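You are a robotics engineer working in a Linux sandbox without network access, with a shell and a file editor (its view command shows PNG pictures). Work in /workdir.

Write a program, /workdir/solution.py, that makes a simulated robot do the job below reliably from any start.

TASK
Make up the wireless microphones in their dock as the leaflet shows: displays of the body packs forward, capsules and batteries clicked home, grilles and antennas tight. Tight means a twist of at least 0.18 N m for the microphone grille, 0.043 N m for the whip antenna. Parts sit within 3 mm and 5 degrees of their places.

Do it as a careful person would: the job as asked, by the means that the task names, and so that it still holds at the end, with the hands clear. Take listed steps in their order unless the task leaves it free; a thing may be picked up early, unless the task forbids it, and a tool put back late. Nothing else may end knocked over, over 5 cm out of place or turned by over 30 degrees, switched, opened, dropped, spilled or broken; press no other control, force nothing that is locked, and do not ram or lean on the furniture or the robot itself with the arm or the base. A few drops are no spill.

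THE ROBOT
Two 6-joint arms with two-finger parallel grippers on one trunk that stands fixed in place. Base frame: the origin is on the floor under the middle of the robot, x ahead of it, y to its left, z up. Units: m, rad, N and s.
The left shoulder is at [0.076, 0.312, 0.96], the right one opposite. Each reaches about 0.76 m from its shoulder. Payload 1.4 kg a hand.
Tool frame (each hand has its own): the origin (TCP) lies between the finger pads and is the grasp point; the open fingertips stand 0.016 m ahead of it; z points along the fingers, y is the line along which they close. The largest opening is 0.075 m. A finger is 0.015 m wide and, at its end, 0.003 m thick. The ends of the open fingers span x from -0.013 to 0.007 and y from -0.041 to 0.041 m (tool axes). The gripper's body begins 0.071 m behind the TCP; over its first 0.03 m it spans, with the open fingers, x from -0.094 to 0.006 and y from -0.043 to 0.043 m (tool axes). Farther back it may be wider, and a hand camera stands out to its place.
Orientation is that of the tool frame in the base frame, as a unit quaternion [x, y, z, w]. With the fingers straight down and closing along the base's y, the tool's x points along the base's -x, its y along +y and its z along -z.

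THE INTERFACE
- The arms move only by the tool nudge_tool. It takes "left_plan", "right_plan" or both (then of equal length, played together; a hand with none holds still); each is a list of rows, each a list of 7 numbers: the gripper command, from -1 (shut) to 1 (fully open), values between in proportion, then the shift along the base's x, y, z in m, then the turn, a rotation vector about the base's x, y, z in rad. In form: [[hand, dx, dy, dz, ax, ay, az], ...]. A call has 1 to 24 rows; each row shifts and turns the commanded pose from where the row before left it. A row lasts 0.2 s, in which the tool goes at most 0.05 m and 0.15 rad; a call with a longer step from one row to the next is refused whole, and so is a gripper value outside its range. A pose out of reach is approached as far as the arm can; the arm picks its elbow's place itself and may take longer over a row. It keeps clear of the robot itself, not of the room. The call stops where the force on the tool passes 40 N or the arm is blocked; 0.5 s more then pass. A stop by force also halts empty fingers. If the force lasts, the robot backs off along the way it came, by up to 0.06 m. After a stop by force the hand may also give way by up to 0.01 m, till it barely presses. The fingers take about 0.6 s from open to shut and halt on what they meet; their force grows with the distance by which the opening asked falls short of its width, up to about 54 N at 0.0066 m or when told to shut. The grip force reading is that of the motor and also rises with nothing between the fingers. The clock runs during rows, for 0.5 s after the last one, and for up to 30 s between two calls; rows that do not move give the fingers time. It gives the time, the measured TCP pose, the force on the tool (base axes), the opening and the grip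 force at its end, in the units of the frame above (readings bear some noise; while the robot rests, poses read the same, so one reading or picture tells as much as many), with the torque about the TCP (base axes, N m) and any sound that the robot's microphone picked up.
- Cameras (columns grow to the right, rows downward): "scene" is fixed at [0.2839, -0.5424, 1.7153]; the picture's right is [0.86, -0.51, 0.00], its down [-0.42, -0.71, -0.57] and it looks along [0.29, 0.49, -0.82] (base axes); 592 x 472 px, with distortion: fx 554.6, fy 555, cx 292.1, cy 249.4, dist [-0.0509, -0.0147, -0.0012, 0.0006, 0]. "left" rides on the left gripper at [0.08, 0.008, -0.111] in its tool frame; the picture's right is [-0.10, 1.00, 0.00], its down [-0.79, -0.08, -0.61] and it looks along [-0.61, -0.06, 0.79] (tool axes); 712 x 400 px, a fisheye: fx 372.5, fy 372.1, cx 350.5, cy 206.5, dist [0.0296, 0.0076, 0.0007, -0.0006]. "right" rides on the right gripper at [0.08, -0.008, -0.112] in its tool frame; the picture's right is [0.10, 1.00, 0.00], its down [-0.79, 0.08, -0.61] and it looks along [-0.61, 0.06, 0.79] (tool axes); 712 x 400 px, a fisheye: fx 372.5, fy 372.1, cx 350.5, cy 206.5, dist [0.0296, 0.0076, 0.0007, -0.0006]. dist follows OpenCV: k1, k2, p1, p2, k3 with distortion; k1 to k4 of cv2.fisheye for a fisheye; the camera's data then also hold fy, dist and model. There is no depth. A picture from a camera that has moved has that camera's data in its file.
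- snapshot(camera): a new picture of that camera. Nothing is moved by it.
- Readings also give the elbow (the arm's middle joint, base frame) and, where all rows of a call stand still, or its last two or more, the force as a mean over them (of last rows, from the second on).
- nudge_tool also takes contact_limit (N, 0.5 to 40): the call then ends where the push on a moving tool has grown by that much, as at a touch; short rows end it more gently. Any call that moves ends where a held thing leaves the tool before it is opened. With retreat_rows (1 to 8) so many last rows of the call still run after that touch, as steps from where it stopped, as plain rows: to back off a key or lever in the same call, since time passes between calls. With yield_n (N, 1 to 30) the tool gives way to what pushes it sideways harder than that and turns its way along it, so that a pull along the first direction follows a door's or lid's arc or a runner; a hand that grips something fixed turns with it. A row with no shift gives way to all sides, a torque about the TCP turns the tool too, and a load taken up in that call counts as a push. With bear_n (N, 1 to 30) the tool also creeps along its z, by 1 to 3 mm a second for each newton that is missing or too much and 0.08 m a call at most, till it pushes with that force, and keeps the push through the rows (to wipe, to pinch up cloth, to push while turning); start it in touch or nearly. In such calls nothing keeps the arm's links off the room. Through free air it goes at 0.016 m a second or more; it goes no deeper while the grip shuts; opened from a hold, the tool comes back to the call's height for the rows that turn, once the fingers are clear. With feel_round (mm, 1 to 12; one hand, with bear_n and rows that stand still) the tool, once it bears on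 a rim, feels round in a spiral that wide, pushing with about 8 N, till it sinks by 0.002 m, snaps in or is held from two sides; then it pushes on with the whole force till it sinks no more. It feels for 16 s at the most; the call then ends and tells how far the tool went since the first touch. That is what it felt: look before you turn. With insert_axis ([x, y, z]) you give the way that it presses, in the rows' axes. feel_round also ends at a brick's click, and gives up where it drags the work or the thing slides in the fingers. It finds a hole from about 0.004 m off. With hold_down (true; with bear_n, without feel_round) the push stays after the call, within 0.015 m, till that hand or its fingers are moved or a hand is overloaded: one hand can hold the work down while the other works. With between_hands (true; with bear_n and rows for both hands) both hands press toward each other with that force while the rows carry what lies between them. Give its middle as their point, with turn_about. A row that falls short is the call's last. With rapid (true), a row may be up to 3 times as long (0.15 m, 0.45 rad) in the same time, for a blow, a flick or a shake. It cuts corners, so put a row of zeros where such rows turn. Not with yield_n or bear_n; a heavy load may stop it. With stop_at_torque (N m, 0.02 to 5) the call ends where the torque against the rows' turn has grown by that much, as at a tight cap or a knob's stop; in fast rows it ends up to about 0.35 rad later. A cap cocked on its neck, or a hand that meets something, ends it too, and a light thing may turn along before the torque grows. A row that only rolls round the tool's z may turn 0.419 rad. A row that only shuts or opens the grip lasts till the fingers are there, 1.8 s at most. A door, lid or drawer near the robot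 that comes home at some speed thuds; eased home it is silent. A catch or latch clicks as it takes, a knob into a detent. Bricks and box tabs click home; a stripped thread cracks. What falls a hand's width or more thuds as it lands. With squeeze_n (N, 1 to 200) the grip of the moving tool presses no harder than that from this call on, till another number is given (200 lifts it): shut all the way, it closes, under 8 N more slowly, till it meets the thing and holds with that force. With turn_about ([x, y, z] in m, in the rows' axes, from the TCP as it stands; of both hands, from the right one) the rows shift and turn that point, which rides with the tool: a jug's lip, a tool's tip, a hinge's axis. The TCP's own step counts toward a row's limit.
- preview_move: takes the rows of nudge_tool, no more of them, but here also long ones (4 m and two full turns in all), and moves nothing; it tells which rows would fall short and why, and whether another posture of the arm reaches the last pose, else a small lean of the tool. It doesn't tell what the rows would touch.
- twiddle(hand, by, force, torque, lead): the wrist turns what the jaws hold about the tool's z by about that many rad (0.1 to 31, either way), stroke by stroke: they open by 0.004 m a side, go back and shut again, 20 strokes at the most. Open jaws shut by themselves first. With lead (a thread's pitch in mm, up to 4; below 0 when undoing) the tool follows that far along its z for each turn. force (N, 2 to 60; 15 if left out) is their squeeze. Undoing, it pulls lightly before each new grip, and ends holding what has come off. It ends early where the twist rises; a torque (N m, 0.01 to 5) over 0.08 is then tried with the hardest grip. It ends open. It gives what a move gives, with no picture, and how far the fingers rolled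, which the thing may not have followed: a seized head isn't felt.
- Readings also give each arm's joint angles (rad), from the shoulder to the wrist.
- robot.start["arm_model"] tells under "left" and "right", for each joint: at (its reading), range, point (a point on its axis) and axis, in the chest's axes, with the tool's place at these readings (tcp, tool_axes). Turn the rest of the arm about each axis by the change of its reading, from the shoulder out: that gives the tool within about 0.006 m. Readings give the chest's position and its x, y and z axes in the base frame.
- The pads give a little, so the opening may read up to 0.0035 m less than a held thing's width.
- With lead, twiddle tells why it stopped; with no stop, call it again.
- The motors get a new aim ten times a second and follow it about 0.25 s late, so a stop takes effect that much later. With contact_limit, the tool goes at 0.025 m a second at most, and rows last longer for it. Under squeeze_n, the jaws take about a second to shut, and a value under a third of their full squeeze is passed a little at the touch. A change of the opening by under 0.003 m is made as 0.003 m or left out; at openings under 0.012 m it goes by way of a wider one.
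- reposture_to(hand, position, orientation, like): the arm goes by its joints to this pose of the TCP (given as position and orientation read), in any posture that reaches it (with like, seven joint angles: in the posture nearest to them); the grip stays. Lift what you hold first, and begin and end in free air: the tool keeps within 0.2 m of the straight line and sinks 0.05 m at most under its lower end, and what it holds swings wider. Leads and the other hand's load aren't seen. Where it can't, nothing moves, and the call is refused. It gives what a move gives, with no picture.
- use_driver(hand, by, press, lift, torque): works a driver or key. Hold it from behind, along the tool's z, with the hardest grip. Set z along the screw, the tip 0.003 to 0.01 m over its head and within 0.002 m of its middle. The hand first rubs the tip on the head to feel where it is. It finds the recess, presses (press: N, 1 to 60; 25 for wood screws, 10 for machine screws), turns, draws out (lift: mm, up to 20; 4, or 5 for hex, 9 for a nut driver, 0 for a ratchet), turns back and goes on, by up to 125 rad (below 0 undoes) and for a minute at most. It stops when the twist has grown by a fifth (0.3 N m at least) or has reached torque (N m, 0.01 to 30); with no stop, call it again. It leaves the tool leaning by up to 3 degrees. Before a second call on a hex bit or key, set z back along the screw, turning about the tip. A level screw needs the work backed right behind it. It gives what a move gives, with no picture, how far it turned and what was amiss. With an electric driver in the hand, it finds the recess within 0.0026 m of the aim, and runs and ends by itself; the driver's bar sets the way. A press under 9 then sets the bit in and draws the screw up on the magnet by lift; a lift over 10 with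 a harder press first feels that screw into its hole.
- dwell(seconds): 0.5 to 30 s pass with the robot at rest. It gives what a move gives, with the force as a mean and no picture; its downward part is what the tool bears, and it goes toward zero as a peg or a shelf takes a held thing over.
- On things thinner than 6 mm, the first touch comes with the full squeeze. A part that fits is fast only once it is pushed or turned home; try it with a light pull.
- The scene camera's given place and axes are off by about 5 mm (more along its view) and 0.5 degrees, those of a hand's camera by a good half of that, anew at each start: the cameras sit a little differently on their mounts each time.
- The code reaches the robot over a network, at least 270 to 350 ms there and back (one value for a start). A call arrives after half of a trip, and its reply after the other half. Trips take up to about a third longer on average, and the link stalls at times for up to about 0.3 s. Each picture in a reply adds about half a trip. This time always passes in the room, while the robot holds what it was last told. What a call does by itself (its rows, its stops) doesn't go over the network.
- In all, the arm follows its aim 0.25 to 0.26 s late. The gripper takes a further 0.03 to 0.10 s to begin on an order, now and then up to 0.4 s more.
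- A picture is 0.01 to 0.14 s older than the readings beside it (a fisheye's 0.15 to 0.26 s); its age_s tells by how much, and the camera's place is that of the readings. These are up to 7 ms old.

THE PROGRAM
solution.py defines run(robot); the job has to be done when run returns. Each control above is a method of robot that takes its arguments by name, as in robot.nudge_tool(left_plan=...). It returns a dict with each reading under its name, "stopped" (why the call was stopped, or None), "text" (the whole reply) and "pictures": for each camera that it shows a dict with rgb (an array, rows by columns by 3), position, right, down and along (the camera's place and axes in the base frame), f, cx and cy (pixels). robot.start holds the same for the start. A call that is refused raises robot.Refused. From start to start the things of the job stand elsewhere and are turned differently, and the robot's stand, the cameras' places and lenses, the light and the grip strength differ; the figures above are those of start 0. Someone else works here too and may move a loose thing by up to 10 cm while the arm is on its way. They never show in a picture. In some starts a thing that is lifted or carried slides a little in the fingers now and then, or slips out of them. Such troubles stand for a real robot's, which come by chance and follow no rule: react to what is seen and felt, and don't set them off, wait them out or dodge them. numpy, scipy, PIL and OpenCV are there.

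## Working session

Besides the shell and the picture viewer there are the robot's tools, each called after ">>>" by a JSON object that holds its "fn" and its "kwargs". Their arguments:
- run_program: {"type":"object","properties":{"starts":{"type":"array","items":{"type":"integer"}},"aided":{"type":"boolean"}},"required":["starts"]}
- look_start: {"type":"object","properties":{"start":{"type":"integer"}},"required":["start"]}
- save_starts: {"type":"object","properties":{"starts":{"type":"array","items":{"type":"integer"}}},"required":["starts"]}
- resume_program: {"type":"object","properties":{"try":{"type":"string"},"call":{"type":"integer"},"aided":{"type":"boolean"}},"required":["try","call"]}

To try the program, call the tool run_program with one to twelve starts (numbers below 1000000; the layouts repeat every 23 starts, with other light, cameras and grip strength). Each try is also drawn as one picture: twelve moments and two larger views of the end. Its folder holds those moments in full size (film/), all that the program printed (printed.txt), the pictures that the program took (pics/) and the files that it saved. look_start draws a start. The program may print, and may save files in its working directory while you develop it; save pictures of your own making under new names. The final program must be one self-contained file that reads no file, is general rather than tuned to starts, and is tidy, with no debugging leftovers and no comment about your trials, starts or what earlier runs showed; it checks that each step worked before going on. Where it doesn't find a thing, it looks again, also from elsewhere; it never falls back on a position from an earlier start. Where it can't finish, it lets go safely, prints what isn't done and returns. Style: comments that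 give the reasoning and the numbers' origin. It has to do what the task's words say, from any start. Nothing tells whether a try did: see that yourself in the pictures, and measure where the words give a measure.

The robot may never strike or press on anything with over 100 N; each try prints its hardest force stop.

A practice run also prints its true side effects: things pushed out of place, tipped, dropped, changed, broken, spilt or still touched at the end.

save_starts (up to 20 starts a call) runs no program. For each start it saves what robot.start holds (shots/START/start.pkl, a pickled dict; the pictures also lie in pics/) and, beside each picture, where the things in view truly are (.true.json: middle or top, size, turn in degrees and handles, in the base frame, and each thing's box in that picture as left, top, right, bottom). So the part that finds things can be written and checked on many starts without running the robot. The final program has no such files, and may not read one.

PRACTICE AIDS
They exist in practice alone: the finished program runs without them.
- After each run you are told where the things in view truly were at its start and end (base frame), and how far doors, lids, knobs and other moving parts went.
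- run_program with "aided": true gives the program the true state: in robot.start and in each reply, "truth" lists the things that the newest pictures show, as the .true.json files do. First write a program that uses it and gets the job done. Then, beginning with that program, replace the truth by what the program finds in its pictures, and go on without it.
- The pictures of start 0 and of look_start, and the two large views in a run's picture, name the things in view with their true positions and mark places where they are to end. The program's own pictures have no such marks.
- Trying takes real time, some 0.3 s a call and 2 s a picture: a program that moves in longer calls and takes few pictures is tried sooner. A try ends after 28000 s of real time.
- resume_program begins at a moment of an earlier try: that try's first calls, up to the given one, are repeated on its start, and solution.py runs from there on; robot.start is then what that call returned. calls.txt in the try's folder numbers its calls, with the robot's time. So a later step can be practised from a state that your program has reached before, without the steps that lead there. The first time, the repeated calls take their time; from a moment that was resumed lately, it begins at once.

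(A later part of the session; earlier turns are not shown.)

```bash
cd /workdir
cat src/a_geometry.py src/b_shapes.py src/c_vision.py
```

```text
from functools import cached_property
from itertools import islice

import cv2
import numpy as np
from scipy.spatial import ConvexHull
from scipy.spatial.transform import Rotation

# ----------------------------------------------------------------------------
# Poses: 4 x 4 matrices, or stacks of them
# ----------------------------------------------------------------------------
MM = 0.001
DEG = np.pi / 180
UP = np.array([0.0, 0.0, 1.0])


def shift(*xyz):
    p = np.asarray(xyz[0], float) if len(xyz) == 1 else np.stack(np.broadcast_arrays(*xyz), -1)
    T = np.zeros(p.shape[:-1] + (4, 4)) + np.eye(4)
    T[..., :3, 3] = p
    return T


def turn(axis, angle):
    angle = np.asarray(angle, float)
    i, j = (axis + 1) % 3, (axis + 2) % 3
    T = np.zeros(angle.shape + (4, 4)) + np.eye(4)
    T[..., i, i] = T[..., j, j] = np.cos(angle)
    T[..., j, i] = np.sin(angle)
    T[..., i, j] = -np.sin(angle)
    return T


def rot_x(angle):
    return turn(0, angle)


def rot_y(angle):
    return turn(1, angle)


def rot_z(angle):
    return turn(2, angle)


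def pose(R, p):
    T = shift(p)
    T[..., :3, :3] = R
    return T


def inverse(T):
    R = np.swapaxes(T[..., :3, :3], -1, -2)
    return pose(R, -(R @ T[..., :3, 3:])[..., 0])


def place(T, points):
    return np.asarray(points, float) @ np.swapaxes(T[..., :3, :3], -1, -2) + (
        T[..., None, :3, 3] if T.ndim > 2 else T[:3, 3])


def unit(v):
    v = np.asarray(v, float)
    return v / (np.linalg.norm(v, axis=-1, keepdims=True) + 1e-12)


def small_move(d):
    """The pose of a shift d[:3] and a rotation vector d[3:]."""
    return pose(Rotation.from_rotvec(d[3:]).as_matrix(), d[:3])


def gap(A, B):
    """Shift and rotation vector, in base axes, that lead from pose B to pose A."""
    return np.r_[A[:3, 3] - B[:3, 3], Rotation.from_matrix(A[:3, :3] @ B[:3, :3].T).as_rotvec()]


def moved(T, d):
    """T after a shift and a turn about its own origin, both in base axes."""
    return pose(Rotation.from_rotvec(d[3:]).as_matrix() @ T[:3, :3], T[:3, 3] + d[:3])


def wrap(angle):
    return (angle + np.pi) % (2 * np.pi) - np.pi


def angle_between(a, b):
    return np.arccos(np.clip(np.sum(unit(a) * unit(b), -1), -1, 1))


# ----------------------------------------------------------------------------
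# The arm. The numbers are those of robot.start["arm_model"]: a turntable,
# three parallel joints (shoulder, elbow, pitch), a sideways joint and a roll.
# ----------------------------------------------------------------------------
BASE = {'left': np.array([0.06, 0.3, 0.96]), 'right': np.array([0.06, -0.3, 0.96])}
SHOULDER_OUT, UPPER_ARM, FOREARM, WRIST_LINK = 0.02, 0.264, 0.2522, 0.0738
ELBOW_BEND = 0.2402
TCP_FROM_WRIST = np.array([0.044, 0.0, 0.1665])
JOINT_LOW = np.array([-2.5, -1.536, ELBOW_BEND, -1.536, -1.536, -2.059])
JOINT_HIGH = np.array([2.5, 2.059, 3.054, 1.536, 1.536, 2.059])
DOWN = np.diag([-1.0, 1.0, -1.0, 1.0])


def joints_for(side, T):
    """Joint angles for tool poses. Out of reach, the elbow reads below its range."""
    R = T[..., :3, :3]
    w = T[..., :3, 3] - R @ TCP_FROM_WRIST - BASE[side]
    heading = np.arctan2(w[..., 1], w[..., 0])
    R = rot_z(-heading)[..., :3, :3] @ R
    sideways = np.arcsin(np.clip(R[..., 1, 2], -1, 1))
    pitch = np.arctan2(R[..., 0, 2], R[..., 2, 2]) % (2 * np.pi)
    roll = np.arctan2(R[..., 1, 0], R[..., 1, 1])
    r = np.hypot(w[..., 0], w[..., 1]) - SHOULDER_OUT - WRIST_LINK * np.sin(pitch)
    z = w[..., 2] - WRIST_LINK * np.cos(pitch)
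    cos = (r * r + z * z - UPPER_ARM ** 2 - FOREARM ** 2) / (2 * UPPER_ARM * FOREARM)
    bend = np.arccos(np.clip(cos, -1, 1))
    shoulder = np.arctan2(r, z) - np.arctan2(FOREARM * np.sin(bend), UPPER_ARM + FOREARM * np.cos(bend))
    elbow = bend + ELBOW_BEND - np.maximum(cos - 1, 0)
    return np.stack([heading, shoulder, elbow, pitch - shoulder - elbow, sideways, roll], -1)


def arm_frames(side, q):
    """Frames at the shoulder, elbow, pitch joint, wrist centre and TCP."""
    q = np.moveaxis(np.asarray(q, float), -1, 0)
    shoulder = shift(BASE[side]) @ rot_z(q[0]) @ shift(SHOULDER_OUT, 0, 0) @ rot_y(q[1])
    elbow = shoulder @ shift(0, 0, UPPER_ARM) @ rot_y(q[2] - ELBOW_BEND)
    pitch = elbow @ shift(0, 0, FOREARM) @ rot_y(q[3] + ELBOW_BEND)
    wrist = pitch @ shift(0, 0, WRIST_LINK) @ rot_x(-q[4])
    return shoulder, elbow, pitch, wrist, wrist @ rot_z(q[5]) @ shift(TCP_FROM_WRIST)


def tool_at(side, q):
    return arm_frames(side, q)[-1]


def jacobian(side, q):
    """Shift and turn of the tool, in base axes, for each joint."""
    shoulder, elbow, pitch, wrist, tool = arm_frames(side, q)
    axes = np.array([UP, shoulder[:3, 1], elbow[:3, 1], pitch[:3, 1], -wrist[:3, 0], wrist[:3, 2]])
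    points = np.array([BASE[side]] + [f[:3, 3] for f in (shoulder, elbow, pitch, wrist, wrist)])
    return np.vstack([np.cross(axes, tool[:3, 3] - points).T, axes.T])


def joint_room(q):
    """How far the nearest joint is from the end of its range."""
    return np.minimum(q - JOINT_LOW, JOINT_HIGH - q).min(-1)


def leaning(heading, tilt):
    """The tool with level jaws, tilted from straight down toward that heading."""
    return rot_z(heading) @ rot_y(-np.asarray(tilt)) @ DOWN


# ----------------------------------------------------------------------------
# Shapes: convex solids, given in mm, that serve both to predict what a camera
# sees and to keep the hands clear of things
# ----------------------------------------------------------------------------
class Solid:
    """A convex solid. `trust` weighs its edges in a fit; a `flat` one is only a print on another.

    Only on large pale things do the `creases` between two faces show well enough to be used.
    """

    def __init__(self, corners, colour, rounding=(0, 0), trust=1.0, flat=False, creases=False):
        corners = np.asarray(corners, float) * MM
        hull = ConvexHull(corners)
        face, planes = np.full(len(hull.equations), -1), []
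        for i, plane in enumerate(hull.equations):
            if face[i] < 0:
                face[(hull.equations[:, :3] @ plane[:3] > 1 - 1e-7) & (face < 0)] = len(planes)
                planes.append(plane)
        planes = np.array(planes)
        self.normals, self.offsets = planes[:, :3], -planes[:, 3]
        edges = np.array([(*np.delete(hull.simplices[i], k), face[i], face[j])
                          for i in range(len(face)) for k, j in enumerate(hull.neighbors[i])
                          if face[i] < face[j]])
        self.ends, self.faces = corners[edges[:, :2]], edges[:, 2:]
        self.sharp = np.prod(self.normals[self.faces], 1).sum(1) < 0.5
        self.triangles = corners[hull.simplices]
        self.centre = (corners.max(0) + corners.min(0)) / 2
        self.half = corners.max(0) - self.centre
        self.radius = np.linalg.norm(corners - self.centre, axis=1).max()
        self.rounding = np.array(rounding) * MM
        self.colour, self.trust, self.flat, self.creases = np.array(colour, float), trust, flat, creases

    def hits(self, origin, rays):
        """Which rays meet the solid, how far off, and on which face."""
        to_centre = self.centre - origin
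        along = rays @ to_centre
        near = np.nonzero((to_centre @ to_centre - along ** 2 < self.radius ** 2) & (along > -self.radius))[0]
        slope = rays[near] @ self.normals.T
        slope[np.abs(slope) < 1e-12] = 1e-12
        reach = (self.offsets - self.normals @ origin) / slope
        entry = np.where(slope < 0, reach, -np.inf)
        face = entry.argmax(1)
        first = entry[np.arange(len(near)), face]
        met = (first > 0) & (first < np.where(slope > 0, reach, np.inf).min(1))
        return near[met], first[met], face[met]

    def outline(self, eye):
        a, b = (self.normals @ eye > self.offsets)[self.faces].T
        return self.ends[(a != b) | (a & b & self.sharp & self.creases)]

    def distance(self, points):
        """Signed distance to the solid's bounding box, rounded in plan and all over."""
        in_plan, all_over = self.rounding
        d = np.abs(points - self.centre) - self.half + all_over
        x, y = d[..., 0] + in_plan, d[..., 1] + in_plan
        r = np.hypot(np.maximum(x, 0), np.maximum(y, 0)) + np.minimum(np.maximum(x, y), 0) - in_plan
        z = d[..., 2]
        return np.hypot(np.maximum(r, 0), np.maximum(z, 0)) + np.minimum(np.maximum(r, z), 0) - all_over


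def loop(half_x, half_y, corner, z, at=(0, 0), steps=6):
    a = (np.arange(4 * steps) + 0.5) * np.pi / (2 * steps)
    r = corner / np.sqrt(np.cos(np.pi / (4 * steps)))  # the polygon straddles the true arc
    return np.c_[at[0] + np.sign(np.cos(a)) * (half_x - corner) + r * np.cos(a),
                 at[1] + np.sign(np.sin(a)) * (half_y - corner) + r * np.sin(a), np.full(4 * steps, z)]


def lathe(profile, colour, at=(0, 0), **options):
    options.setdefault('rounding', (max(r for r, _ in profile), 0))
    return Solid(np.vstack([loop(r, r, r, z, at) for r, z in profile]), colour, **options)


def tube(radius, z0, z1, colour, **options):
    return lathe([(radius, z0), (radius, z1)], colour, **options)


def block(half_x, half_y, corner, z0, z1, colour, **options):
    corners = [loop(half_x, half_y, corner, z, steps=3) for z in (z0, z1)]
    return Solid(np.vstack(corners), colour, (corner, 0), **options)


def brick(xs, ys, zs, colour, **options):
    return Solid([(x, y, z) for x in xs for y in ys for z in zs], colour, **options)


def spot(radius, z, colour, **options):
    return tube(radius, z - 0.05, z + 0.05, colour, flat=True, **options)


def patch(xs, ys, z, colour, **options):
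    return brick(xs, ys, (z - 0.05, z + 0.05), colour, flat=True, **options)


def skin(solids, spacing):
    """Points spread over the solids; `spacing` gives their distance at each place."""
    rng = np.random.default_rng(0)
    triangles = np.vstack([s.triangles for s in solids if not s.flat])
    area = np.linalg.norm(np.cross(triangles[:, 1] - triangles[:, 0], triangles[:, 2] - triangles[:, 0]), axis=1)
    picked = triangles[rng.choice(len(area), 3000, p=area / area.sum())]
    edges = np.vstack([s.ends[s.sharp] for s in solids if not s.flat])
    along = np.linspace(0.1, 0.9, 9)[:, None, None]
    pool = np.vstack([triangles.reshape(-1, 3), (edges[:, 0] * along + edges[:, 1] * (1 - along)).reshape(-1, 3),
                      np.einsum('nk,nkd->nd', rng.dirichlet(np.ones(3), len(picked)), picked)])
    points = []
    while len(pool):
        points.append(pool[0])
        pool = pool[np.linalg.norm(pool - pool[0], axis=1) > spacing(pool[0])]
    return np.array(points)


class Shape:
    def __init__(self, name, solids):
        self.name, self.solids = name, solids
        low = np.min([s.centre - s.half for s in solids], 0)
        high = np.max([s.centre + s.half for s in solids], 0)
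        self.centre, self.size = (low + high) / 2, high - low
        self.radius = max(np.linalg.norm(s.centre - self.centre) + s.radius for s in solids)
        self.skin = skin(solids, lambda p: max(6 * MM, self.radius / 8))

    def distance(self, points):
        return np.min([s.distance(points) for s in self.solids if not s.flat], 0)


# Sizes and colours are measured from close pictures of the parts. Each part's frame has its origin in
# the middle of its foot and z up its length, as it stands when assembled.
TABLE_Z = 0.742
TABLE_COLOUR = np.array([105.0, 155.0, 120.0])
GOLD, HOLE = (175, 135, 35), (30, 30, 32)
SOCKETS, POCKETS, DOCK_TOP = ((-122, 8), (-46, 8)), ((30, 8), (112, 8)), 46

# The label strip lies along the dock's -y side; its coloured squares tell the channels apart. The lit
# walls of the holes blur their rims, so these count for little.
DOCK = Shape('dock', [block(161.8, 49.6, 10, 0, DOCK_TOP, (165, 170, 182), creases=True),
                      patch((-152, 152), (-45.3, -21.5), DOCK_TOP, (58, 58, 64))]
             + [spot(16, DOCK_TOP, HOLE, at=at, trust=0.2) for at in SOCKETS]
             + [patch((x - 33.5, x + 33.5), (y - 12.5, y + 16.4), DOCK_TOP, HOLE, trust=0.2) for x, y in POCKETS]
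             + [patch((x + 9.2, x + 21.5), (-40.5, -26.3), DOCK_TOP + 0.1, colour)
                for x, colour in ((-122, (215, 65, 60)), (-46, (65, 115, 220)), (112, (210, 195, 165)))])
HOLDER = Shape('holder', [block(84.3, 28.2, 4, 0, 15.7, (225, 223, 220), creases=True)]
               + [patch((x - 8, x + 8), (-19, 19), 15.7, (130, 130, 125), trust=0.5) for x in (18, 62)])
HANDLE = Shape('handle', [lathe([(14.3, 0), (14.9, 0.6), (17.1, 135)], (55, 55, 62)),
                          lathe([(12.5, 135), (12.5, 154), (11, 156)], (150, 155, 160)), tube(4.6, 156, 163, GOLD)])
RED_RING = Shape('red ring', [tube(17.7, 0, 11.8, (200, 45, 35)), spot(13.5, 11.8, (90, 70, 55), trust=0.5)])
BLUE_RING = Shape('blue ring', [tube(17.7, 0, 11.8, (45, 100, 210)), spot(13.5, 11.8, (45, 80, 110), trust=0.5)])
CAPSULE = Shape('capsule', [lathe([(9.6, 0), (10.3, 0.7), (10.3, 7.8)], (45, 45, 48)),
                            lathe([(10.2, 7.8), (10.2, 24.3), (8.9, 26)], GOLD), spot(8.4, 26, (140, 150, 135), trust=0.5)])
GRILLE = Shape('grille', [lathe([(17.5, 13), (20.6, 17), (23, 23), (23.6, 31), (23.1, 39), (21, 46), (15.3, 52), (4, 56)],
                                (50, 50, 56), rounding=(7, 16)), tube(17.3, 0, 13, (85, 115, 95), trust=0.3)])
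ANTENNA = Shape('antenna', [lathe([(6.55, 8), (6.55, 35), (2.7, 44)], (15, 15, 15)), tube(2, 44, 84, (15, 15, 15)),
                            tube(2.8, 84, 90, (15, 15, 15)), tube(6.4, 0, 8, (140, 155, 148), trust=0.4)])
BATTERY = Shape('battery', [block(18.1, 7.1, 2, 0, 48.4, (225, 222, 218)), block(18.1, 7.1, 2, 48.4, 61.6, (240, 85, 45))])


def body_pack(name, colour):
    """The display is on the -y face and the belt clip on the +y face."""
    return Shape(name, [block(32, 11.9, 4.3, 0, 81.1, colour), tube(2.8, 81.1, 88.3, GOLD, at=(22, 0)),
                        patch((-27, 9.4), (-7.2, 7.2), 81.1, np.multiply(colour, 0.4)),
                        brick((-21.3, 21.3), (-12, -11.9), (56.7, 74.2), (125, 150, 115), flat=True),
                        brick((-11.1, 11.1), (11.9, 15.7), (2, 68), (105, 115, 110), trust=0.5)])


BLACK_PACK, BEIGE_PACK = body_pack('black pack', (42, 42, 42)), body_pack('beige pack', (205, 170, 120))

# The gripper, in the tool frame. A finger's y counts from its pad.
HAND_COLOUR = (38, 38, 38)


def finger(sign):
    def section(z, back, inner, outer):
        return [(x, sign * y, z) for x in (6.5, back) for y in (inner, outer)]
    tip, kink = section(16.5, -3.5, 0, 2.5), section(-8, -22.5, 1, 8)
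    root = section(-49, -54, 4.4, 25) + section(-60, -62, 4.8, 25)
    return Shape('finger', [Solid(tip + kink, HAND_COLOUR), Solid(kink + root, HAND_COLOUR, trust=0),
                            brick((-94, 5 if sign > 0 else -45), (-sign * 5, sign * 25), (-72, -60), HAND_COLOUR, trust=0)])


FINGERS = [finger(-1), finger(1)]
PALM = Shape('palm', [brick((-94, 6), (-45, 45), (-101, -72), HAND_COLOUR, trust=0)])
< truncated lines 331-339 >
...'along']]))
    return pose(u @ vt, picture['position'])


class View:
    """A picture with its lens and the pose from which it was taken."""

    def __init__(self, picture, T):
        self.T, self.rgb = T, picture['rgb']
        self.focal = np.array([picture['f'], picture['fy']])
        self.middle = np.array([picture['cx'], picture['cy']])
        self.dist, self.fisheye = np.asarray(picture['dist'], float), picture['model'] == 'fisheye'
        self.size = np.array(self.rgb.shape[1::-1])

    @cached_property
    def smooth(self):
        return cv2.GaussianBlur(self.rgb.astype(np.float32), (0, 0), 0.7)

    @property
    def eye(self):
        return self.T[:3, 3]

    def stretch(self, angle):
        k, a2 = self.dist, np.minimum(angle ** 2, 2.5)
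        return 1 + a2 * (k[0] + a2 * (k[1] + a2 * (k[2] + a2 * k[3])))

    def project(self, points):
        c = (np.asarray(points, float) - self.eye) @ self.T[:3, :3]
        if self.fisheye:
            r = np.hypot(c[..., 0], c[..., 1]) + 1e-12
            angle = np.arctan2(r, c[..., 2])
            return c[..., :2] * (angle * self.stretch(angle) / r)[..., None] * self.focal + self.middle
        k1, k2, p1, p2, k3 = self.dist
        a, b = np.moveaxis(c[..., :2] / np.maximum(c[..., 2:], 1e-3), -1, 0)
        r2 = np.minimum(a * a + b * b, 1.0)
        k = 1 + r2 * (k1 + r2 * (k2 + r2 * k3))
        return np.stack([a * k + 2 * p1 * a * b + p2 * (r2 + 2 * a * a),
                         b * k + p1 * (r2 + 2 * b * b) + 2 * p2 * a * b], -1) * self.focal + self.middle

    def rays(self, pixels):
        xy = (np.asarray(pixels, float).reshape(-1, 2) - self.middle) / self.focal
        if self.fisheye:
            bent = angle = np.linalg.norm(xy, axis=1) + 1e-12
            for _ in range(5):
                angle = bent / self.stretch(angle)
            c = np.c_[xy * (np.sin(angle) / bent)[:, None], np.cos(angle)]
        else:
            xy = cv2.undistortPoints(xy[:, None], np.eye(3), self.dist)[:, 0]
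            c = unit(np.c_[xy, np.ones(len(xy))])
        return c @ self.T[:3, :3].T

    def on_level(self, pixels, z):
        rays = self.rays(pixels)
        return self.eye + rays * ((z - self.eye[2]) / np.minimum(rays[:, 2], -1e-3))[:, None]

    def shows(self, pixels, border=4):
        return ((pixels > border) & (pixels < self.size - 1 - border)).all(-1)

    def colours(self, pixels):
        """Colours at a 2-d array of pixel positions."""
        return cv2.remap(self.smooth, pixels.astype(np.float32), None, cv2.INTER_LINEAR,
                         borderMode=cv2.BORDER_REPLICATE)


def render(view, bodies, pixels):
    """Depth, colour and owner at these pixels for a list of (shape, pose). An unknown colour is nan."""
    rays, eye = view.rays(pixels), view.eye
    depth, owner = np.full(len(rays), np.inf), np.full(len(rays), -1)
    on_table = rays[:, 2] * 1.0 < TABLE_Z - eye[2]
    colour = np.where(on_table[:, None], TABLE_COLOUR, np.nan)
    for index, (shape, T) in enumerate(bodies):
        R = T[:3, :3]
        to_centre = R @ shape.centre + T[:3, 3] - eye
        along = rays @ to_centre
        near = np.nonzero((to_centre @ to_centre - along ** 2 < shape.radius ** 2) & (along > -shape.radius))[0]
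        if not len(near):
            continue
        local_eye, local_rays = (eye - T[:3, 3]) @ R, rays[near] @ R
        for solid in shape.solids:
            met, reach, face = solid.hits(local_eye, local_rays)
            front = reach < depth[near[met]]
            met = near[met[front]]
            depth[met], owner[met] = reach[front], index
            # The light comes from above, so upright faces are darker than level ones.
            colour[met] = solid.colour * (0.66 + 0.34 * solid.normals[face[front]] @ R[2])[:, None]
    return depth, colour, owner


class Edges:
    """Points on the visible edges of some of the bodies, with the change of colour expected across each."""

    def __init__(self, view, bodies, wanted, spacing):
        ends, owner, trust = [np.zeros((0, 2, 3))], [], []
        for index in wanted:
            shape, T = bodies[index]
            eye = (view.eye - T[:3, 3]) @ T[:3, :3]
            for solid in shape.solids:
                if solid.trust:
                    ends.append(place(T, solid.outline(eye)))
                    owner += [index] * len(ends[-1])
                    trust += [solid.trust] * len(ends[-1])
        ends, owner, trust = np.vstack(ends), np.array(owner, int), np.array(trust)
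        length = np.linalg.norm(np.diff(view.project(ends), axis=1)[:, 0], axis=1) / spacing
        count = np.clip(np.floor(length + np.arange(len(length)) * 0.618 % 1), 0, 80).astype(int)
        edge = np.repeat(np.arange(len(count)), count)
        part = (np.arange(len(edge)) - np.repeat(np.cumsum(count) - count, count) + 0.5) / count[edge]
        points = ends[edge, 0] + (ends[edge, 1] - ends[edge, 0]) * part[:, None]
        inside = view.shows(view.project(points))
        points, edge = points[inside], edge[inside]
        pixels, owner = view.project(points), owner[edge]
        along = unit(view.project(points + 1e-4 * unit(ends[edge, 1] - ends[edge, 0])) - pixels)
        normals = np.c_[-along[:, 1], along[:, 0]]
        beside = pixels + np.array([1.2, -1.2, 3, -3])[:, None, None] * normals
        depth, colour, seen = (a.reshape(4, len(points), *a.shape[1:]) for a in render(view, bodies, beside))
        own = np.linalg.norm(points - view.eye, axis=1)
        hidden = ((depth < own - 2 * MM) & (seen != owner)).any(0) | (depth[:2].max(0) < own - 3 * MM)
        change = colour[0] - colour[1]
        unknown = np.isnan(change[:, 0])
        change = np.nan_to_num(change)
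        contrast = np.linalg.norm(change, axis=1)
        # An edge within a body that has another close by is easily mistaken for that one.
        crowded = (seen[:2] == owner).all(0) & ~(np.linalg.norm(colour[2:] - colour[:2], axis=2) < 20).all(0)
        keep = ~hidden & ~crowded & ((contrast > 22) | unknown) & (seen[:2] == owner).any(0)
        self.weight = (trust[edge] * np.where(unknown, 0.4, np.minimum(contrast / 70, 1)))[keep]
        self.owner, self.normals, self.change = owner[keep], normals[keep], unit(change)[keep]
        self.local = points[keep]
        for index in np.unique(self.owner):
            self.local[self.owner == index] = place(inverse(bodies[index][1]), self.local[self.owner == index])

    def points(self, bodies):
        T = np.array([T for _, T in bodies])[self.owner]
        return np.einsum('nij,nj->ni', T[:, :3, :3], self.local) + T[:, :3, 3]

    def rates(self, view, points):
        """Pixels that each edge moves across itself for a twist (shift at the origin, turn) of its body."""
        step = view.project(points + 1e-5 * np.eye(3)[:, None]) - view.project(points)
        slope = np.einsum('knd,nd->nk', step, self.normals) / 1e-5
        return np.c_[slope, np.cross(points, slope)]

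    def search(self, view, pixels, reach):
        """The three best steps of the expected colour across each edge: offsets in pixels, and strengths up to 1."""
        at = np.arange(-np.ceil(reach.max()) - 1.5, np.ceil(reach.max()) + 1.6, 0.5)
        profile = view.colours(pixels[:, None] + at[:, None] * self.normals[:, None])
        slope = profile[:, 2:] - profile[:, :-2]
        size = np.linalg.norm(slope, axis=2)
        agreeing = np.maximum(np.einsum('nsk,nk->ns', slope, self.change), 0) ** 2 / (size + 1e-6)
        score = np.where(self.change.any(1)[:, None], agreeing, size)
        a, b, c = score[:, :-2], score[:, 1:-1], score[:, 2:]
        peak = (b > a) & (b >= c) & (b > 4) & (np.abs(at[2:-2]) <= reach[:, None])
        offset = at[2:-2] + peak * 0.25 * (a - c) / np.minimum(a - 2 * b + c, -1e-6)
        best = np.argsort(-b * peak, axis=1)[:, :3]
        return np.take_along_axis(offset, best, 1), np.minimum(np.take_along_axis(b * peak, best, 1) / 25, 1)


# ----------------------------------------------------------------------------
# The estimate: one Kalman filter over a tree of frames. Its states are the
# errors of both arms and cameras and the pose of each thing in its parent, so
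# a picture of a part in the hand and of its seat sharpens their difference.
# ----------------------------------------------------------------------------
def adjoint(R, origin):
    """Twist (shift at the base's origin, turn) for a shift and turn in axes R about a point."""
    A = np.zeros((6, 6))
    A[:3, :3] = A[3:, 3:] = R
    A[:3, 3:] = np.cross(origin, R.T).T
    return A


class Estimate:
    def __init__(self):
        self.x, self.cov = np.zeros(0), np.zeros((0, 0))

    def add(self, spread, mean=0.0):
        slot = slice(len(self.x), len(self.x) + len(spread))
        self.x, self.cov = np.pad(self.x, (0, len(spread))), np.pad(self.cov, (0, len(spread)))
        self.reset(slot, spread, mean)
        return slot

    def reset(self, slot, spread, mean=0.0):
        self.cov[slot], self.cov[:, slot], self.x[slot] = 0, 0, mean
        self.loosen(slot, spread)

    def loosen(self, slot, spread):
        self.cov[slot, slot] += np.diag(np.square(spread)) if np.ndim(spread) == 1 else spread @ spread.T

    def fade(self, slot, keep, spread):
        """Let a passing error die away and a new one of that spread take its place."""
        self.x[slot] *= keep
        self.cov[slot] *= keep
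        self.cov[:, slot] *= keep
        self.loosen(slot, np.asarray(spread) * np.sqrt(1 - keep ** 2))

    def observe(self, H, value, noise):
        gain = np.linalg.solve(H @ self.cov @ H.T + np.diag(np.square(noise)), H @ self.cov).T
        self.x = self.x + gain @ (value - H @ self.x)
        self.cov = self.cov - gain @ H @ self.cov


def spread_of(shift_mm, turn_deg):
    return np.r_[np.broadcast_to(shift_mm, 3) * MM, np.broadcast_to(turn_deg, 3) * DEG]


class Frame:
    """A pose in a parent frame (None: the room). Its error is counted in the parent's axes."""

    def __init__(self, estimate, parent, local, spread, shape=None):
        self.estimate, self.shape = estimate, shape
        self.slot = estimate.add(spread)
        self.put(parent, local, spread)

    def put(self, parent, local, spread, pivot=None):
        self.parent, self.origin = parent, local
        self.estimate.reset(self.slot, np.zeros(6))
        self.loosen(spread, pivot)

    def hang_on(self, parent, spread):
        """Change the parent and stay in place."""
        self.put(parent, inverse(parent.T) @ self.T if parent else self.T, spread)

    def loosen(self, spread, pivot=None):
        """Add doubt. Its turns go about `pivot` (in the parent's frame), else about the shape's middle."""
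        if pivot is None:
            pivot = place(self.local, self.shape.centre if self.shape else np.zeros(3))
        self.estimate.loosen(self.slot, adjoint(np.eye(3), pivot - self.local[:3, 3]) * spread)

    @property
    def local(self):
        return moved(self.origin, self.estimate.x[self.slot])

    @property
    def T(self):
        return self.parent.T @ self.local if self.parent else self.local

    def rates(self):
        """The frame's twist for each state of the estimate."""
        above = self.parent.T if self.parent else np.eye(4)
        A = self.parent.rates() if self.parent else np.zeros((6, len(self.estimate.x)))
        A[:, self.slot] = adjoint(above[:3, :3], (above @ self.local)[:3, 3])
        return A


def fit_edges(view, camera, frames, screens, slack):
    """Move the estimate till the frames' edges lie on the picture's.

    `screens` are further (shape, pose) that only hide things. `slack` is the spread of what a single
    picture may get wrong about a body, since shading and shapes are never modelled exactly. Gives the
    new covariance and, for each frame, the length of edge in view and the share of it that was found.
    """
    estimate, count = camera.estimate, len(frames)
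    start, cov, own = estimate.x.copy(), estimate.cov, np.zeros((count, 6))

    def posed():
        view.T = camera.T
        return [(f.shape, moved(f.T, own[i])) for i, f in enumerate(frames)] + screens

    bodies = posed()
    seeing = camera.rates()
    A = np.vstack([f.rates() - seeing for f in frames])
    about = np.array([adjoint(np.eye(3), T[:3, 3]) for _, T in bodies[:count]])
    prior = A @ cov @ A.T
    blocks = [slice(6 * i, 6 * i + 6) for i in range(count)]
    for i, b in enumerate(blocks):
        middle = adjoint(np.eye(3), place(bodies[i][1], frames[i].shape.centre))
        prior[b, b] += middle @ np.diag(slack ** 2) @ middle.T
    twist, reach, edges, travel = np.zeros(6 * count), None, None, np.inf
    for final in (False,) * 6 + (True,):
        if travel > 1.5:
            edges, travel = Edges(view, bodies, range(count), 3.0), 0.0
        if not len(edges.owner):
            estimate.x = start
            return cov, np.zeros(count), np.zeros(count)
        points = edges.points(bodies)
        J, pixels = edges.rates(view, points), view.project(points)
        mine = [edges.owner == i for i in range(count)]
        if reach is None:
            doubt = [np.sqrt(np.max(np.sum(J[m] @ prior[b, b] * J[m], 1), initial=0)) for m, b in zip(mine, blocks)]
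            reach = np.clip(3 * np.array(doubt), 3.0, 36.0)
        offset, strength = edges.search(view, pixels, reach[edges.owner])
        offset += np.sum(J * twist.reshape(-1, 6)[edges.owner], 1)[:, None]
        before = twist
        # Each edge is drawn softly to its candidates; the softness shrinks as the pose settles.
        for softness in np.geomspace(0.6, 0.2, 6):
            scale = np.maximum(softness * reach, 0.6)[edges.owner, None]
            miss = offset - np.sum(J * twist.reshape(-1, 6)[edges.owner], 1)[:, None]
            share = strength * np.exp(-0.5 * (miss / scale) ** 2)
            share *= edges.weight[:, None] / (share.sum(1, keepdims=True) + 0.1) / (2 * scale) ** 2
            H, pull = np.zeros_like(prior), np.zeros(len(twist))
            for m, b in zip(mine, blocks):
                H[b, b], pull[b] = J[m].T @ (J[m] * share[m].sum(1)[:, None]), J[m].T @ (share * offset)[m].sum(1)
            gain = np.linalg.inv(np.eye(len(twist)) + H @ prior)
            twist = prior @ gain @ pull
        estimate.x = start + cov @ A.T @ gain @ pull
        own = np.linalg.solve(about, (twist - A @ (estimate.x - start)).reshape(-1, 6, 1))[..., 0]
        bodies = posed()
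        step = np.abs(np.sum(J * (twist - before).reshape(-1, 6)[edges.owner], 1)).max()
        travel += step
        if final or (reach.max() <= 3.0 and step < 0.5):
            break
        reach = np.maximum(reach * 0.55, 3.0)
    found = ((np.abs(miss) < 1.2) & (strength > 0.2)).any(1)
    length = np.array([edges.weight[m].sum() for m in mine])
    agreed = np.array([edges.weight[m & found].sum() for m in mine]) / np.maximum(length, 1e-9)
    lever = A @ cov
    cov = cov - lever.T @ gain @ H @ lever
    return (cov + cov.T) / 2, length, agreed
```

```bash
cd /workdir && cat src/d_arm.py src/e_world.py
```

```text
# ----------------------------------------------------------------------------
# An arm: where it truly is, and how to bring it to a true pose
# ----------------------------------------------------------------------------
WIDEST = 0.075
STIFFNESS = np.array([80.0, 80.0, 80.0, 10.0, 10.0, 10.0])  # N m / rad
HAND_MASS_AT = np.array([-0.04, 0.0, -0.11])
PLAY = spread_of(0.5, 0.1)  # what the arm's error model leaves unexplained


class Stopped(Exception):
    """A move ended early."""


def levers(side, q):
    """The torque on each joint per newton of the hand's weight."""
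    shoulder, elbow, pitch, wrist, tool = arm_frames(side, q)
    mass = tool[..., :3, :3] @ HAND_MASS_AT + tool[..., :3, 3]
    joints = ((shoulder, 1, 1), (elbow, 1, 1), (pitch, 1, 1), (wrist, 0, -1), (wrist, 2, 1))
    torques = [sign * np.sum(f[..., :3, axis] * np.cross(UP, mass - f[..., :3, 3]), -1) for f, axis, sign in joints]
    return np.stack([0 * torques[0]] + torques, -1)


class Lag:
    """How far each joint comes to rest from its command (rad), learnt from every free move.

    Weight that the motors don't allow for pulls it one way; friction, which grows with the load on the
    joint, holds it back either way. The first guesses come from moving each joint to and fro.
    """
    PASSING = np.array([1.0, 2.5, 2.5, 2.5, 1.5, 1.5]) * MM
    SCATTER = np.array([1.0, 2.5, 2.5, 3.0, 2.0, 2.0]) * MM  # joints stick and slip

    def __init__(self, side):
        self.side, self.estimate = side, Estimate()
        add = lambda spread, mean=0: self.estimate.add(np.array(spread) * MM, np.array(mean) * MM)
        self.fixed, self.droop = add([1, 5, 6, 4, 2, 1], [0, -5, 2, -1, 0, 0]), add([0, 15, 20, 40, 40, 40])
        self.rub = add([1, 2, 2, 2, 1.2, 1.2], [3.5, 6, 4, 4, 4, 4.5])
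        self.rub_loaded = add([0, 5, 6, 15, 15, 10], [0, 18, 6, 20, 10, 0])
        self.passing, self.weight = self.estimate.add(self.PASSING), add([0])

    def rates(self, q, lean):
        H, lever = np.zeros((6, len(self.estimate.x))), levers(self.side, q)
        H[:, self.fixed] = H[:, self.passing] = np.eye(6)
        H[:, self.droop], H[:, self.rub], H[:, self.rub_loaded] = np.diag(lever), np.diag(lean), np.diag(lean * abs(lever))
        H[:, self.weight] = (jacobian(self.side, q)[2] / STIFFNESS)[:, None]
        return H

    def at(self, q, lean):
        return self.rates(q, lean) @ self.estimate.x

    def learn(self, q, lean, lag, travelled):
        self.estimate.fade(self.passing, np.exp(-0.1 - travelled / 0.3), self.PASSING)
        self.estimate.observe(self.rates(q, lean), lag, self.SCATTER)

    def carry(self, newtons):
        self.estimate.reset(self.weight, [0.6 * newtons], newtons)


class Arm:
    """Also a frame of the estimate: the tool as it truly lies.

    The readings come from the motors. Against pictures, the true tool follows from them to about half a
    millimetre with a shifted and tilted base, an offset and some backlash in each joint, and a sag
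    that grows with the torque on it. The means and spreads below are those found so; the filter
    learns the rest from each picture.
    """

    def __init__(self, robot, side, estimate):
        self.robot, self.side, self.estimate = robot, side, estimate
        self.base = Frame(estimate, None, shift(BASE[side]) @ rot_y(-0.015), spread_of((10, 6, 5), (0.3, 0.4, 0.4)))
        self.offset = estimate.add(np.array([10, 10, 10, 45, 40, 35]) * MM)
        self.backlash = estimate.add(np.full(6, 0.6 * MM), np.array([-2.1, -0.4, 0, 0, -1.0, -0.8]) * MM)
        self.sag = estimate.add(np.array([0, 8, 15, 25, 30, 5]) * MM, np.array([0, 23, 0, 60, 105, 0]) * MM)
        self.tip = estimate.add(spread_of(1.0, 0.2))
        self.play = estimate.add(PLAY)
        self.lean, self.lag = np.zeros(6), Lag(side)
        self.grip, self.load, self.q = 1.0, None, None
        self.take(robot.start)
        self.home = self.goal = self.command = self.q
        self.aim = self.read
        self.mount = inverse(self.read) @ camera_pose(robot.start['pictures'][side])
        self.camera = Frame(estimate, self, self.mount, spread_of(2.5, 0.35))

    def take(self, reply):
        """Note the readings of a reply."""
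        side = self.side
        angles, mirror = reply[side + '_joint angles'], 1 if side == 'left' else -1
        self.angles = np.array([-mirror * angles[0], angles[1], angles[3], angles[4],
                                mirror * (angles[5] - np.pi / 2), -mirror * angles[6]])
        self.width = reply[side + '_width']
        self.force = np.array(reply[side + '_contact_force'])
        self.torque = np.array(reply[side + '_wrist_torque'])
        self.set_read(pose(Rotation.from_quat(reply[side + '_orientation']).as_matrix(), reply[side + '_position']))

    def set_read(self, read):
        """Joint angles from both kinds of reading: the pose alone fixes a stretched elbow poorly."""
        J = jacobian(self.side, self.angles)
        weight = np.array([1 / 0.1] * 3 + [1 / 0.5] * 3) ** 2
        miss = gap(read, tool_at(self.side, self.angles))
        q = self.angles + np.linalg.solve(J.T @ (J * weight[:, None]) + np.eye(6) / 2.0 ** 2, J.T @ (weight * miss))
        if self.q is not None:
            self.estimate.fade(self.play, np.exp(-np.linalg.norm(q - self.q) / 0.4), PLAY)
        self.read, self.q = read, q

    def bend(self, q):
        x = self.estimate.x
        return x[self.offset] + x[self.backlash] * self.lean + x[self.sag] * levers(self.side, q)

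    def ends(self):
        x = self.estimate.x
        return self.base.T @ shift(-BASE[self.side]), small_move(x[self.tip] + x[self.play])

    def tool(self, q):
        """The true tool pose at these joint readings."""
        base, tip = self.ends()
        return base @ tool_at(self.side, q + self.bend(q)) @ tip

    def joints(self, T):
        """The joint readings at which the tool truly has this pose."""
        base, tip = self.ends()
        q = joints_for(self.side, inverse(base) @ T @ inverse(tip))
        stretched = q[..., 2] < ELBOW_BEND
        q = q - self.bend(q)
        q[..., 2] -= stretched
        return q

    @property
    def T(self):
        return self.tool(self.q)

    def rates(self):
        T = self.T
        J = adjoint(np.eye(3), T[:3, 3]) @ jacobian(self.side, self.q)
        A = self.base.rates()
        A[:, self.offset], A[:, self.backlash], A[:, self.sag] = J, J * self.lean, J * levers(self.side, self.q)
        A[:, self.tip] = A[:, self.play] = adjoint(T[:3, :3], T[:3, 3])
        return A

    def row_to(self, command):
        """Rows that bring the robot's aim to these joint angles."""
        self.command = np.clip(command, JOINT_LOW + 0.004, JOINT_HIGH - 0.004)
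        target = tool_at(self.side, self.command)
        step, self.aim = gap(target, self.aim), target
        parts = int(max(np.linalg.norm(step[:3]) / 0.049, np.linalg.norm(step[3:]) / 0.149)) + 1
        return [[self.grip, *(step / parts)]] * parts

    def jacobian_at(self, point, q=None):
        """How a point that rides with the tool shifts for each joint."""
        q = self.q if q is None else q
        J = jacobian(self.side, q)
        return J[:3] + np.cross(J[3:].T, point - self.tool(q)[:3, 3]).T

    def rows(self, path, speed=1.0, push=None):
        """Rows that lead the joints along a path, each commanded ahead by its friction lag.

        `push` is (force, point) or one such for each waypoint: the joints are commanded so far beyond
        the path that their springs add up to just that force there, without a sideways share.
        """
        rows, at, turned_at = [], self.q, self.q.copy()
        threshold = np.array([1.0, 2.0, 3.0, 3.0, 2.0, 3.0]) * MM
        pushes = push if isinstance(push, list) else [push] * len(path)
        for q, push in zip(path, pushes):
            step = gap(tool_at(self.side, q), tool_at(self.side, at))
            count = max(np.linalg.norm(step[:3]) / 0.04, np.linalg.norm(step[3:]) / 0.12, np.abs(q - at).max() / 0.12)
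            for k in np.linspace(0, 1, int(count / speed) + 2)[1:]:
                now = at + k * (q - at)
                flip = (np.abs(now - turned_at) > threshold) & (np.sign(now - turned_at) != self.lean)
                self.lean = np.where(flip, np.sign(now - turned_at), self.lean)
                turned_at = np.where((now - turned_at) * self.lean > 0, now, turned_at)
                spring = 0 if push is None else push[0] @ self.jacobian_at(push[1], now) / STIFFNESS
                rows += self.row_to(now + self.lag.at(now, self.lean) + spring)
            at = q
        self.goal = at
        return rows

    def play_rows(self, rows, **options):
        sounds = ''
        for first in range(0, len(rows), 24):
            reply = self.robot.nudge_tool(**{self.side + '_plan': rows[first:first + 24]}, **options)
            self.take(reply)
            sounds += reply.get('heard') or ''
            if reply['stopped']:
                # The robot has dropped the command; it now aims at about where the tool is.
                self.aim, self.goal, self.command, self.lean = self.read, self.q, self.q, np.zeros(6)
                raise Stopped(reply['stopped'])
        return sounds

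    def follow(self, path, speed=1.0, push=None, free=True, rest=0):
        """Go along a path of joint readings. After a move in free air, learn from where it ended."""
        start = self.q
        said = self.play_rows(self.rows(path, speed, push) + [[self.grip] + [0.0] * 6] * rest)
        if free and push is None:
            self.lag.learn(self.q, self.lean, self.command - self.q, np.linalg.norm(self.q - start))
        return said

    def trim(self, change):
        """Move only some joints. The others' commands stay, so friction holds them just where they are."""
        lean, self.lean = self.lean, np.where(change != 0, np.sign(change), self.lean)
        slack = self.lag.at(self.q, self.lean) - self.lag.at(self.q, lean)
        half = self.row_to(self.command + slack)
        self.play_rows(half + self.row_to(self.command + change))
        self.goal = self.q

    def line(self, T, start=None):
        """Joint readings along a straight line of the tool to a true pose."""
        start = self.tool(self.goal) if start is None else start
        step = gap(T, start)
        count = int(max(np.linalg.norm(step[:3]) / 0.012, np.linalg.norm(step[3:]) / 0.06)) + 1
        return self.joints(np.array([moved(start, step * k / count) for k in range(1, count + 1)]))

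    def settle(self, T, across, upright, point=(0, 0, 0), tries=4):
        """Correct till a point of the tool is this near to where the pose T puts it."""
        for _ in range(tries):
            miss = place(T, point) - place(self.T, point)
            if np.hypot(*miss[:2]) < across and abs(miss[2]) < upright and np.abs(gap(T, self.T)[3:]).max() < DEG:
                return True
            self.follow([self.joints(T)])
        return False

    def open_to(self, width):
        self.grip = float(np.clip(2 * width / WIDEST - 1, -1, 1))
        self.play_rows([[self.grip] + [0.0] * 6])

    def shut(self, squeeze):
        self.grip = -1.0
        self.play_rows([[self.grip] + [0.0] * 6] * 3, squeeze_n=squeeze)

    def bodies(self, q=None, width=None):
        """The hand as the cameras see it."""
        T, width = self.tool(self.q if q is None else q), self.width if width is None else width
        return [(PALM, T)] + [(shape, T @ shift(0, sign * width / 2, 0)) for shape, sign in zip(FINGERS, (-1, 1))]

    def balls(self, q):
        """Centres and radii of balls that enclose the camera, its strut, the gripper's motor and the links."""
        base, tip = self.ends()
        shoulder, elbow, pitch, wrist, tool = (base @ f for f in arm_frames(self.side, q + self.bend(q)))
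        camera = self.mount[:3, 3]
        on_tool = [camera - 0.006 * self.mount[:3, 2]] + [(x, camera[1], -0.112) for x in (0.02, 0.04, 0.06)]
        on_tool += [(-0.044, 0, z) for z in (-0.11, -0.14)]
        centres = [place(tool @ tip, on_tool), place(wrist, [(0, 0, 0)]), place(pitch, [(0, 0, 0), (0, 0, 0.037)]),
                   place(elbow, [(0, 0, z) for z in np.linspace(0, FOREARM, 7)[:-1]]),
                   place(shoulder, [(0, 0, z) for z in np.linspace(0, UPPER_ARM, 5)[:-1]])]
        radii = [0.02] + [0.012] * 3 + [0.036] * 2 + [0.045] * 3 + [0.06] * 10
        return np.concatenate(centres, -2), np.array(radii)


# ----------------------------------------------------------------------------
# The world: what lies where, as seen, and how much room a posture leaves
# ----------------------------------------------------------------------------
# The robot's shelf, column and mast, measured in the scene pictures.
TRUNK = Shape('trunk', [brick((-80, 160), (-470, 470), (850, 900), HAND_COLOUR), tube(90, 0, 860, HAND_COLOUR),
                        tube(35, 900, 1500, HAND_COLOUR, at=(-20, 0))])
# The leaflet is an A3 card that leans back by 28 degrees on a prop; its face looks along -y.
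LEAFLET = Shape('leaflet', [Solid([(x, y + d, z) for x in (-210, 210) for y, z in ((0, 0), (140, 263)) for d in (0, 2)],
                                  (205, 200, 190))])

RESTING = spread_of((1.0, 1.0, 0.05), (0.05, 0.05, 1.0))  # on the table: free only to slide and turn
SLACK = spread_of(0.15, 0.25)


class Thing(Frame):
    def __init__(self, world, shape, T, spread):
        super().__init__(world.estimate, None, T, spread, shape)
        self.name, self.seated = shape.name, False
        self.freedom, self.pivot = RESTING, None

    def rest_on(self, parent, local, freedom, pivot=None):
        """Set the pose, with the spread by which the thing can move there."""
        self.freedom, self.pivot = freedom, pivot
        self.put(parent, local, freedom, pivot)

    def shake(self, share):
        self.loosen(share * self.freedom, self.pivot)

    @property
    def middle(self):
        return place(self.T, self.shape.centre)


class World:
    def __init__(self, robot):
        self.robot, self.estimate = robot, Estimate()
        self.arms = [Arm(robot, side, self.estimate) for side in BASE]
        self.things = []
        self.fingers = {arm: [Frame(self.estimate, arm, np.eye(4), spread_of(0.2, 0.1), f) for f in FINGERS]
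                        for arm in self.arms}

    def other(self, arm):
        return self.arms[arm is self.arms[0]]

    def all(self, shape):
        return [thing for thing in self.things if thing.shape is shape]

    def snap(self, arm):
        picture = self.robot.snapshot(camera=arm.side)['pictures'][arm.side]
        arm.set_read(camera_pose(picture) @ inverse(arm.mount))  # the same reading with more digits
        return View(picture, arm.camera.T)

    def in_view(self, view, thing):
        corners = thing.shape.centre + thing.shape.size / 2 * np.array([[0, 0, 0], *np.eye(3), *-np.eye(3)])
        return view.shows(view.project(place(thing.T, corners))).any()

    def look(self, arm, view=None):
        """Take a picture and fit the estimate to it. Gives (edge length, share found) for each thing in view.

        A thing that fits poorly may have been nudged or caught on a wrong edge, so it gets a second try with
        more play. Whatever still isn't where it should be is left out, and the rest fitted again.
        """
        view, estimate = view or self.snap(arm), self.estimate
        for frame, sign in zip(self.fingers[arm], (-1, 1)):
            frame.put(arm, shift(0, sign * arm.width / 2, 0), spread_of((0.2, 0.6, 0.2), 0.1))
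        frames = [thing for thing in self.things if self.in_view(view, thing)]
        for thing in frames:
            thing.shake(0.12)
        frames += self.fingers[arm]
        screens = arm.bodies()[:1] + self.other(arm).bodies()
        start, seen, retried = estimate.x.copy(), {}, False
        while frames:
            cov, length, agreed = fit_edges(view, arm.camera, frames, screens, SLACK)
            seen.update(zip(frames, zip(length, agreed)))
            poor = [f for f in frames if isinstance(f, Thing) and seen[f][0] > 15 and seen[f][1] < 0.6]
            wrong = [f for f in frames if seen[f][0] > 0 and seen[f][1] < 0.45]
            if not wrong and (retried or not poor):
                estimate.cov = cov
                break
            estimate.x = start.copy()
            if poor and not retried:
                for thing in poor:
                    thing.shake(2.5)
            else:
                screens += [(f.shape, f.T) for f in wrong]
                frames = [f for f in frames if f not in wrong]
            retried = True
        view.T = arm.camera.T
        self.view, self.seen = view, seen
        return seen

    def table_distance(self, points):
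        return points[..., 2] - TABLE_Z

    def room(self, arm, q, opening, load=None, instead=None, low=False, partner=None):
        """The least distance between arm and surroundings at each posture of a stack.

        `load` is a (shape, pose in the tool) that has to stay clear too; `instead` maps things to the
        poses that they will have by then, or to None; `partner` is the other arm's posture and opening by
        then. With `low`, nearness to the table counts less:
        fingertips that brush it do no harm.
        """
        T = arm.tool(q)
        opening = np.broadcast_to(opening, len(q))[:, None, None] / 2 * np.array([0, 1, 0])
        hand = np.concatenate([FINGER_SKINS[0] - opening, FINGER_SKINS[1] + opening,
                               PALM_SKIN + 0 * opening] + ([place(load[1], load[0].skin) + 0 * opening] if load else []), 1)
        centres, radii = arm.balls(q)
        # Far from the TCP the skin's points lie wider apart and the pose is less sure.
        thick = np.r_[np.clip(0.06 * np.linalg.norm(hand[0], axis=1) - 0.001, 0, 0.005), radii]
        points = np.concatenate([hand @ T[:, :3, :3].swapaxes(1, 2) + T[:, None, :3, 3], centres], 1)
        far = 0.03
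        distance = self.table_distance(points) - thick
        distance = np.minimum((distance - 0.7 * MM) * 3 if low else distance, far)
        bodies = [(t.shape, (instead or {}).get(t, t.T)) for t in self.things if t is not arm.load]
        other = self.other(arm)
        partner = partner or (other.q, other.width)
        bodies += other.bodies(*partner) + [(TRUNK, np.eye(4))]
        reach = thick + far
        for shape, at in bodies:
            if at is None:
                continue
            middle, half = place(at, shape.centre), np.abs(at[:3, :3]) @ shape.size / 2
            near = np.abs(points[..., 2] - middle[2]) < half[2] + reach
            if shape is TRUNK:
                near[:, -4:] = False  # the upper arm stands on it
            for axis in (0, 1):
                near &= np.abs(points[..., axis] - middle[axis]) < half[axis] + reach
            if near.any():
                apart = shape.distance(place(inverse(at), points[near])) - thick[np.nonzero(near)[1]]
                distance[near] = np.minimum(distance[near], apart)
        theirs, their_radii = other.balls(partner[0])
        sparse = np.r_[np.arange(0, hand.shape[1], 8), hand.shape[1] + np.arange(len(radii))]
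        apart = np.linalg.norm(points[:, sparse, None] - theirs, axis=-1) - their_radii - thick[sparse, None]
        return np.minimum(distance.min(1), apart.min((1, 2)) - 0.005)

    def route(self, arm, goal, opening):
        """Waypoints in joint space from where the arm is to a goal, clear of everything, or None."""
        load = arm.load and (arm.load.shape, arm.load.local)
        ends = np.array([arm.goal, goal])
        at_ends = self.room(arm, ends, opening, load)

        def clear(a, b):
            path = a + np.linspace(0, 1, int(np.abs(b - a).max() / 0.025) + 2)[:, None] * (b - a)
            # Near its ends a path can't be asked for more room than they have.
            away = np.abs(path[:, None] - ends).max(2)
            wanted = np.minimum(0.025, (at_ends - 0.002 + 0.08 * away).min(1))
            return all(np.all(self.room(arm, path[k::4], opening, load) >= wanted[k::4]) for k in (2, 0, 1, 3)
                       if len(path) > k)

        if clear(*ends):
            return [goal]
        rng = np.random.default_rng(0)

        def raised(q, lift, scatter):
            """Shoulder back and wrist up: the hand rises and comes nearer."""
            q = q + lift * np.array([0, -1.0, 0.35, 0, 0, 0]) + scatter * rng.normal(size=6)
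            return np.clip(q, JOINT_LOW + 0.15, JOINT_HIGH - 0.15)

        for attempt in range(60):
            lift, scatter = (0.12 * (attempt + 1), 0) if attempt < 6 else (rng.uniform(0.05, 0.9), 0.005 * attempt)
            for vias in ([raised(ends.mean(0), lift, scatter)], [raised(q, lift, scatter) for q in ends]):
                stops = [ends[0], *vias, goal]
                if all(clear(a, b) for a, b in zip(stops, stops[1:])):
                    return stops[1:]
        return None

    def viewpoints(self, arm, points, cost):
        """Postures from which the arm's camera sees all the points, the cheapest first.

        `cost` rates (azimuth of the camera from the points, its elevation, its distance).
        """
        azimuth, elevation, distance, aside, roll = (a.ravel() for a in np.meshgrid(
            np.arange(0, 360, 15) * DEG, np.array([5, 20, 35, 50, 65, 80]) * DEG, (0.13, 0.16, 0.2, 0.25, 0.31, 0.4),
            np.array([-25, 0, 25]) * DEG, np.array([-80, -40, 0, 40, 80]) * DEG))
        # The fingers fill the picture's lower half, so the points are put 14 degrees above its middle.
        cameras = (shift(np.mean(points, 0)) @ leaning(azimuth + np.pi, np.pi / 2 - elevation) @ shift(0, 0, -distance)
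                   @ rot_z(np.pi / 2 + roll) @ rot_y(aside) @ rot_x(-14 * DEG))
        q = arm.joints(cameras @ inverse(arm.camera.local))
        total = cost(azimuth, elevation, distance) + strain(q) + 0.5 * np.abs(aside)
        order = np.argsort(total)[:min(np.isfinite(total).sum(), 600)]
        other = self.other(arm)
        centres, radii = other.balls(other.q)
        others = other.bodies() + [(t.shape, t.T) for t in self.things]
        for batch in (order[k:k + 30] for k in range(0, len(order), 30)):
            for k in batch[self.room(arm, q[batch], arm.width) > 0.02]:
                view = View(self.robot.start['pictures'][arm.side], cameras[k])
                pixels, away = view.project(points), np.linalg.norm(points - view.eye, axis=1)
                depth = render(view, others + arm.bodies(q[k]), pixels)[0]
                sight = view.eye + np.linspace(0, 1, 30)[:, None, None] * (points - view.eye)
                if (view.shows(pixels, 25).all() and (depth > away - 0.035).all()
                        and (np.linalg.norm(sight[:, :, None] - centres, axis=-1) > radii).all()):
                    yield q[k]
```

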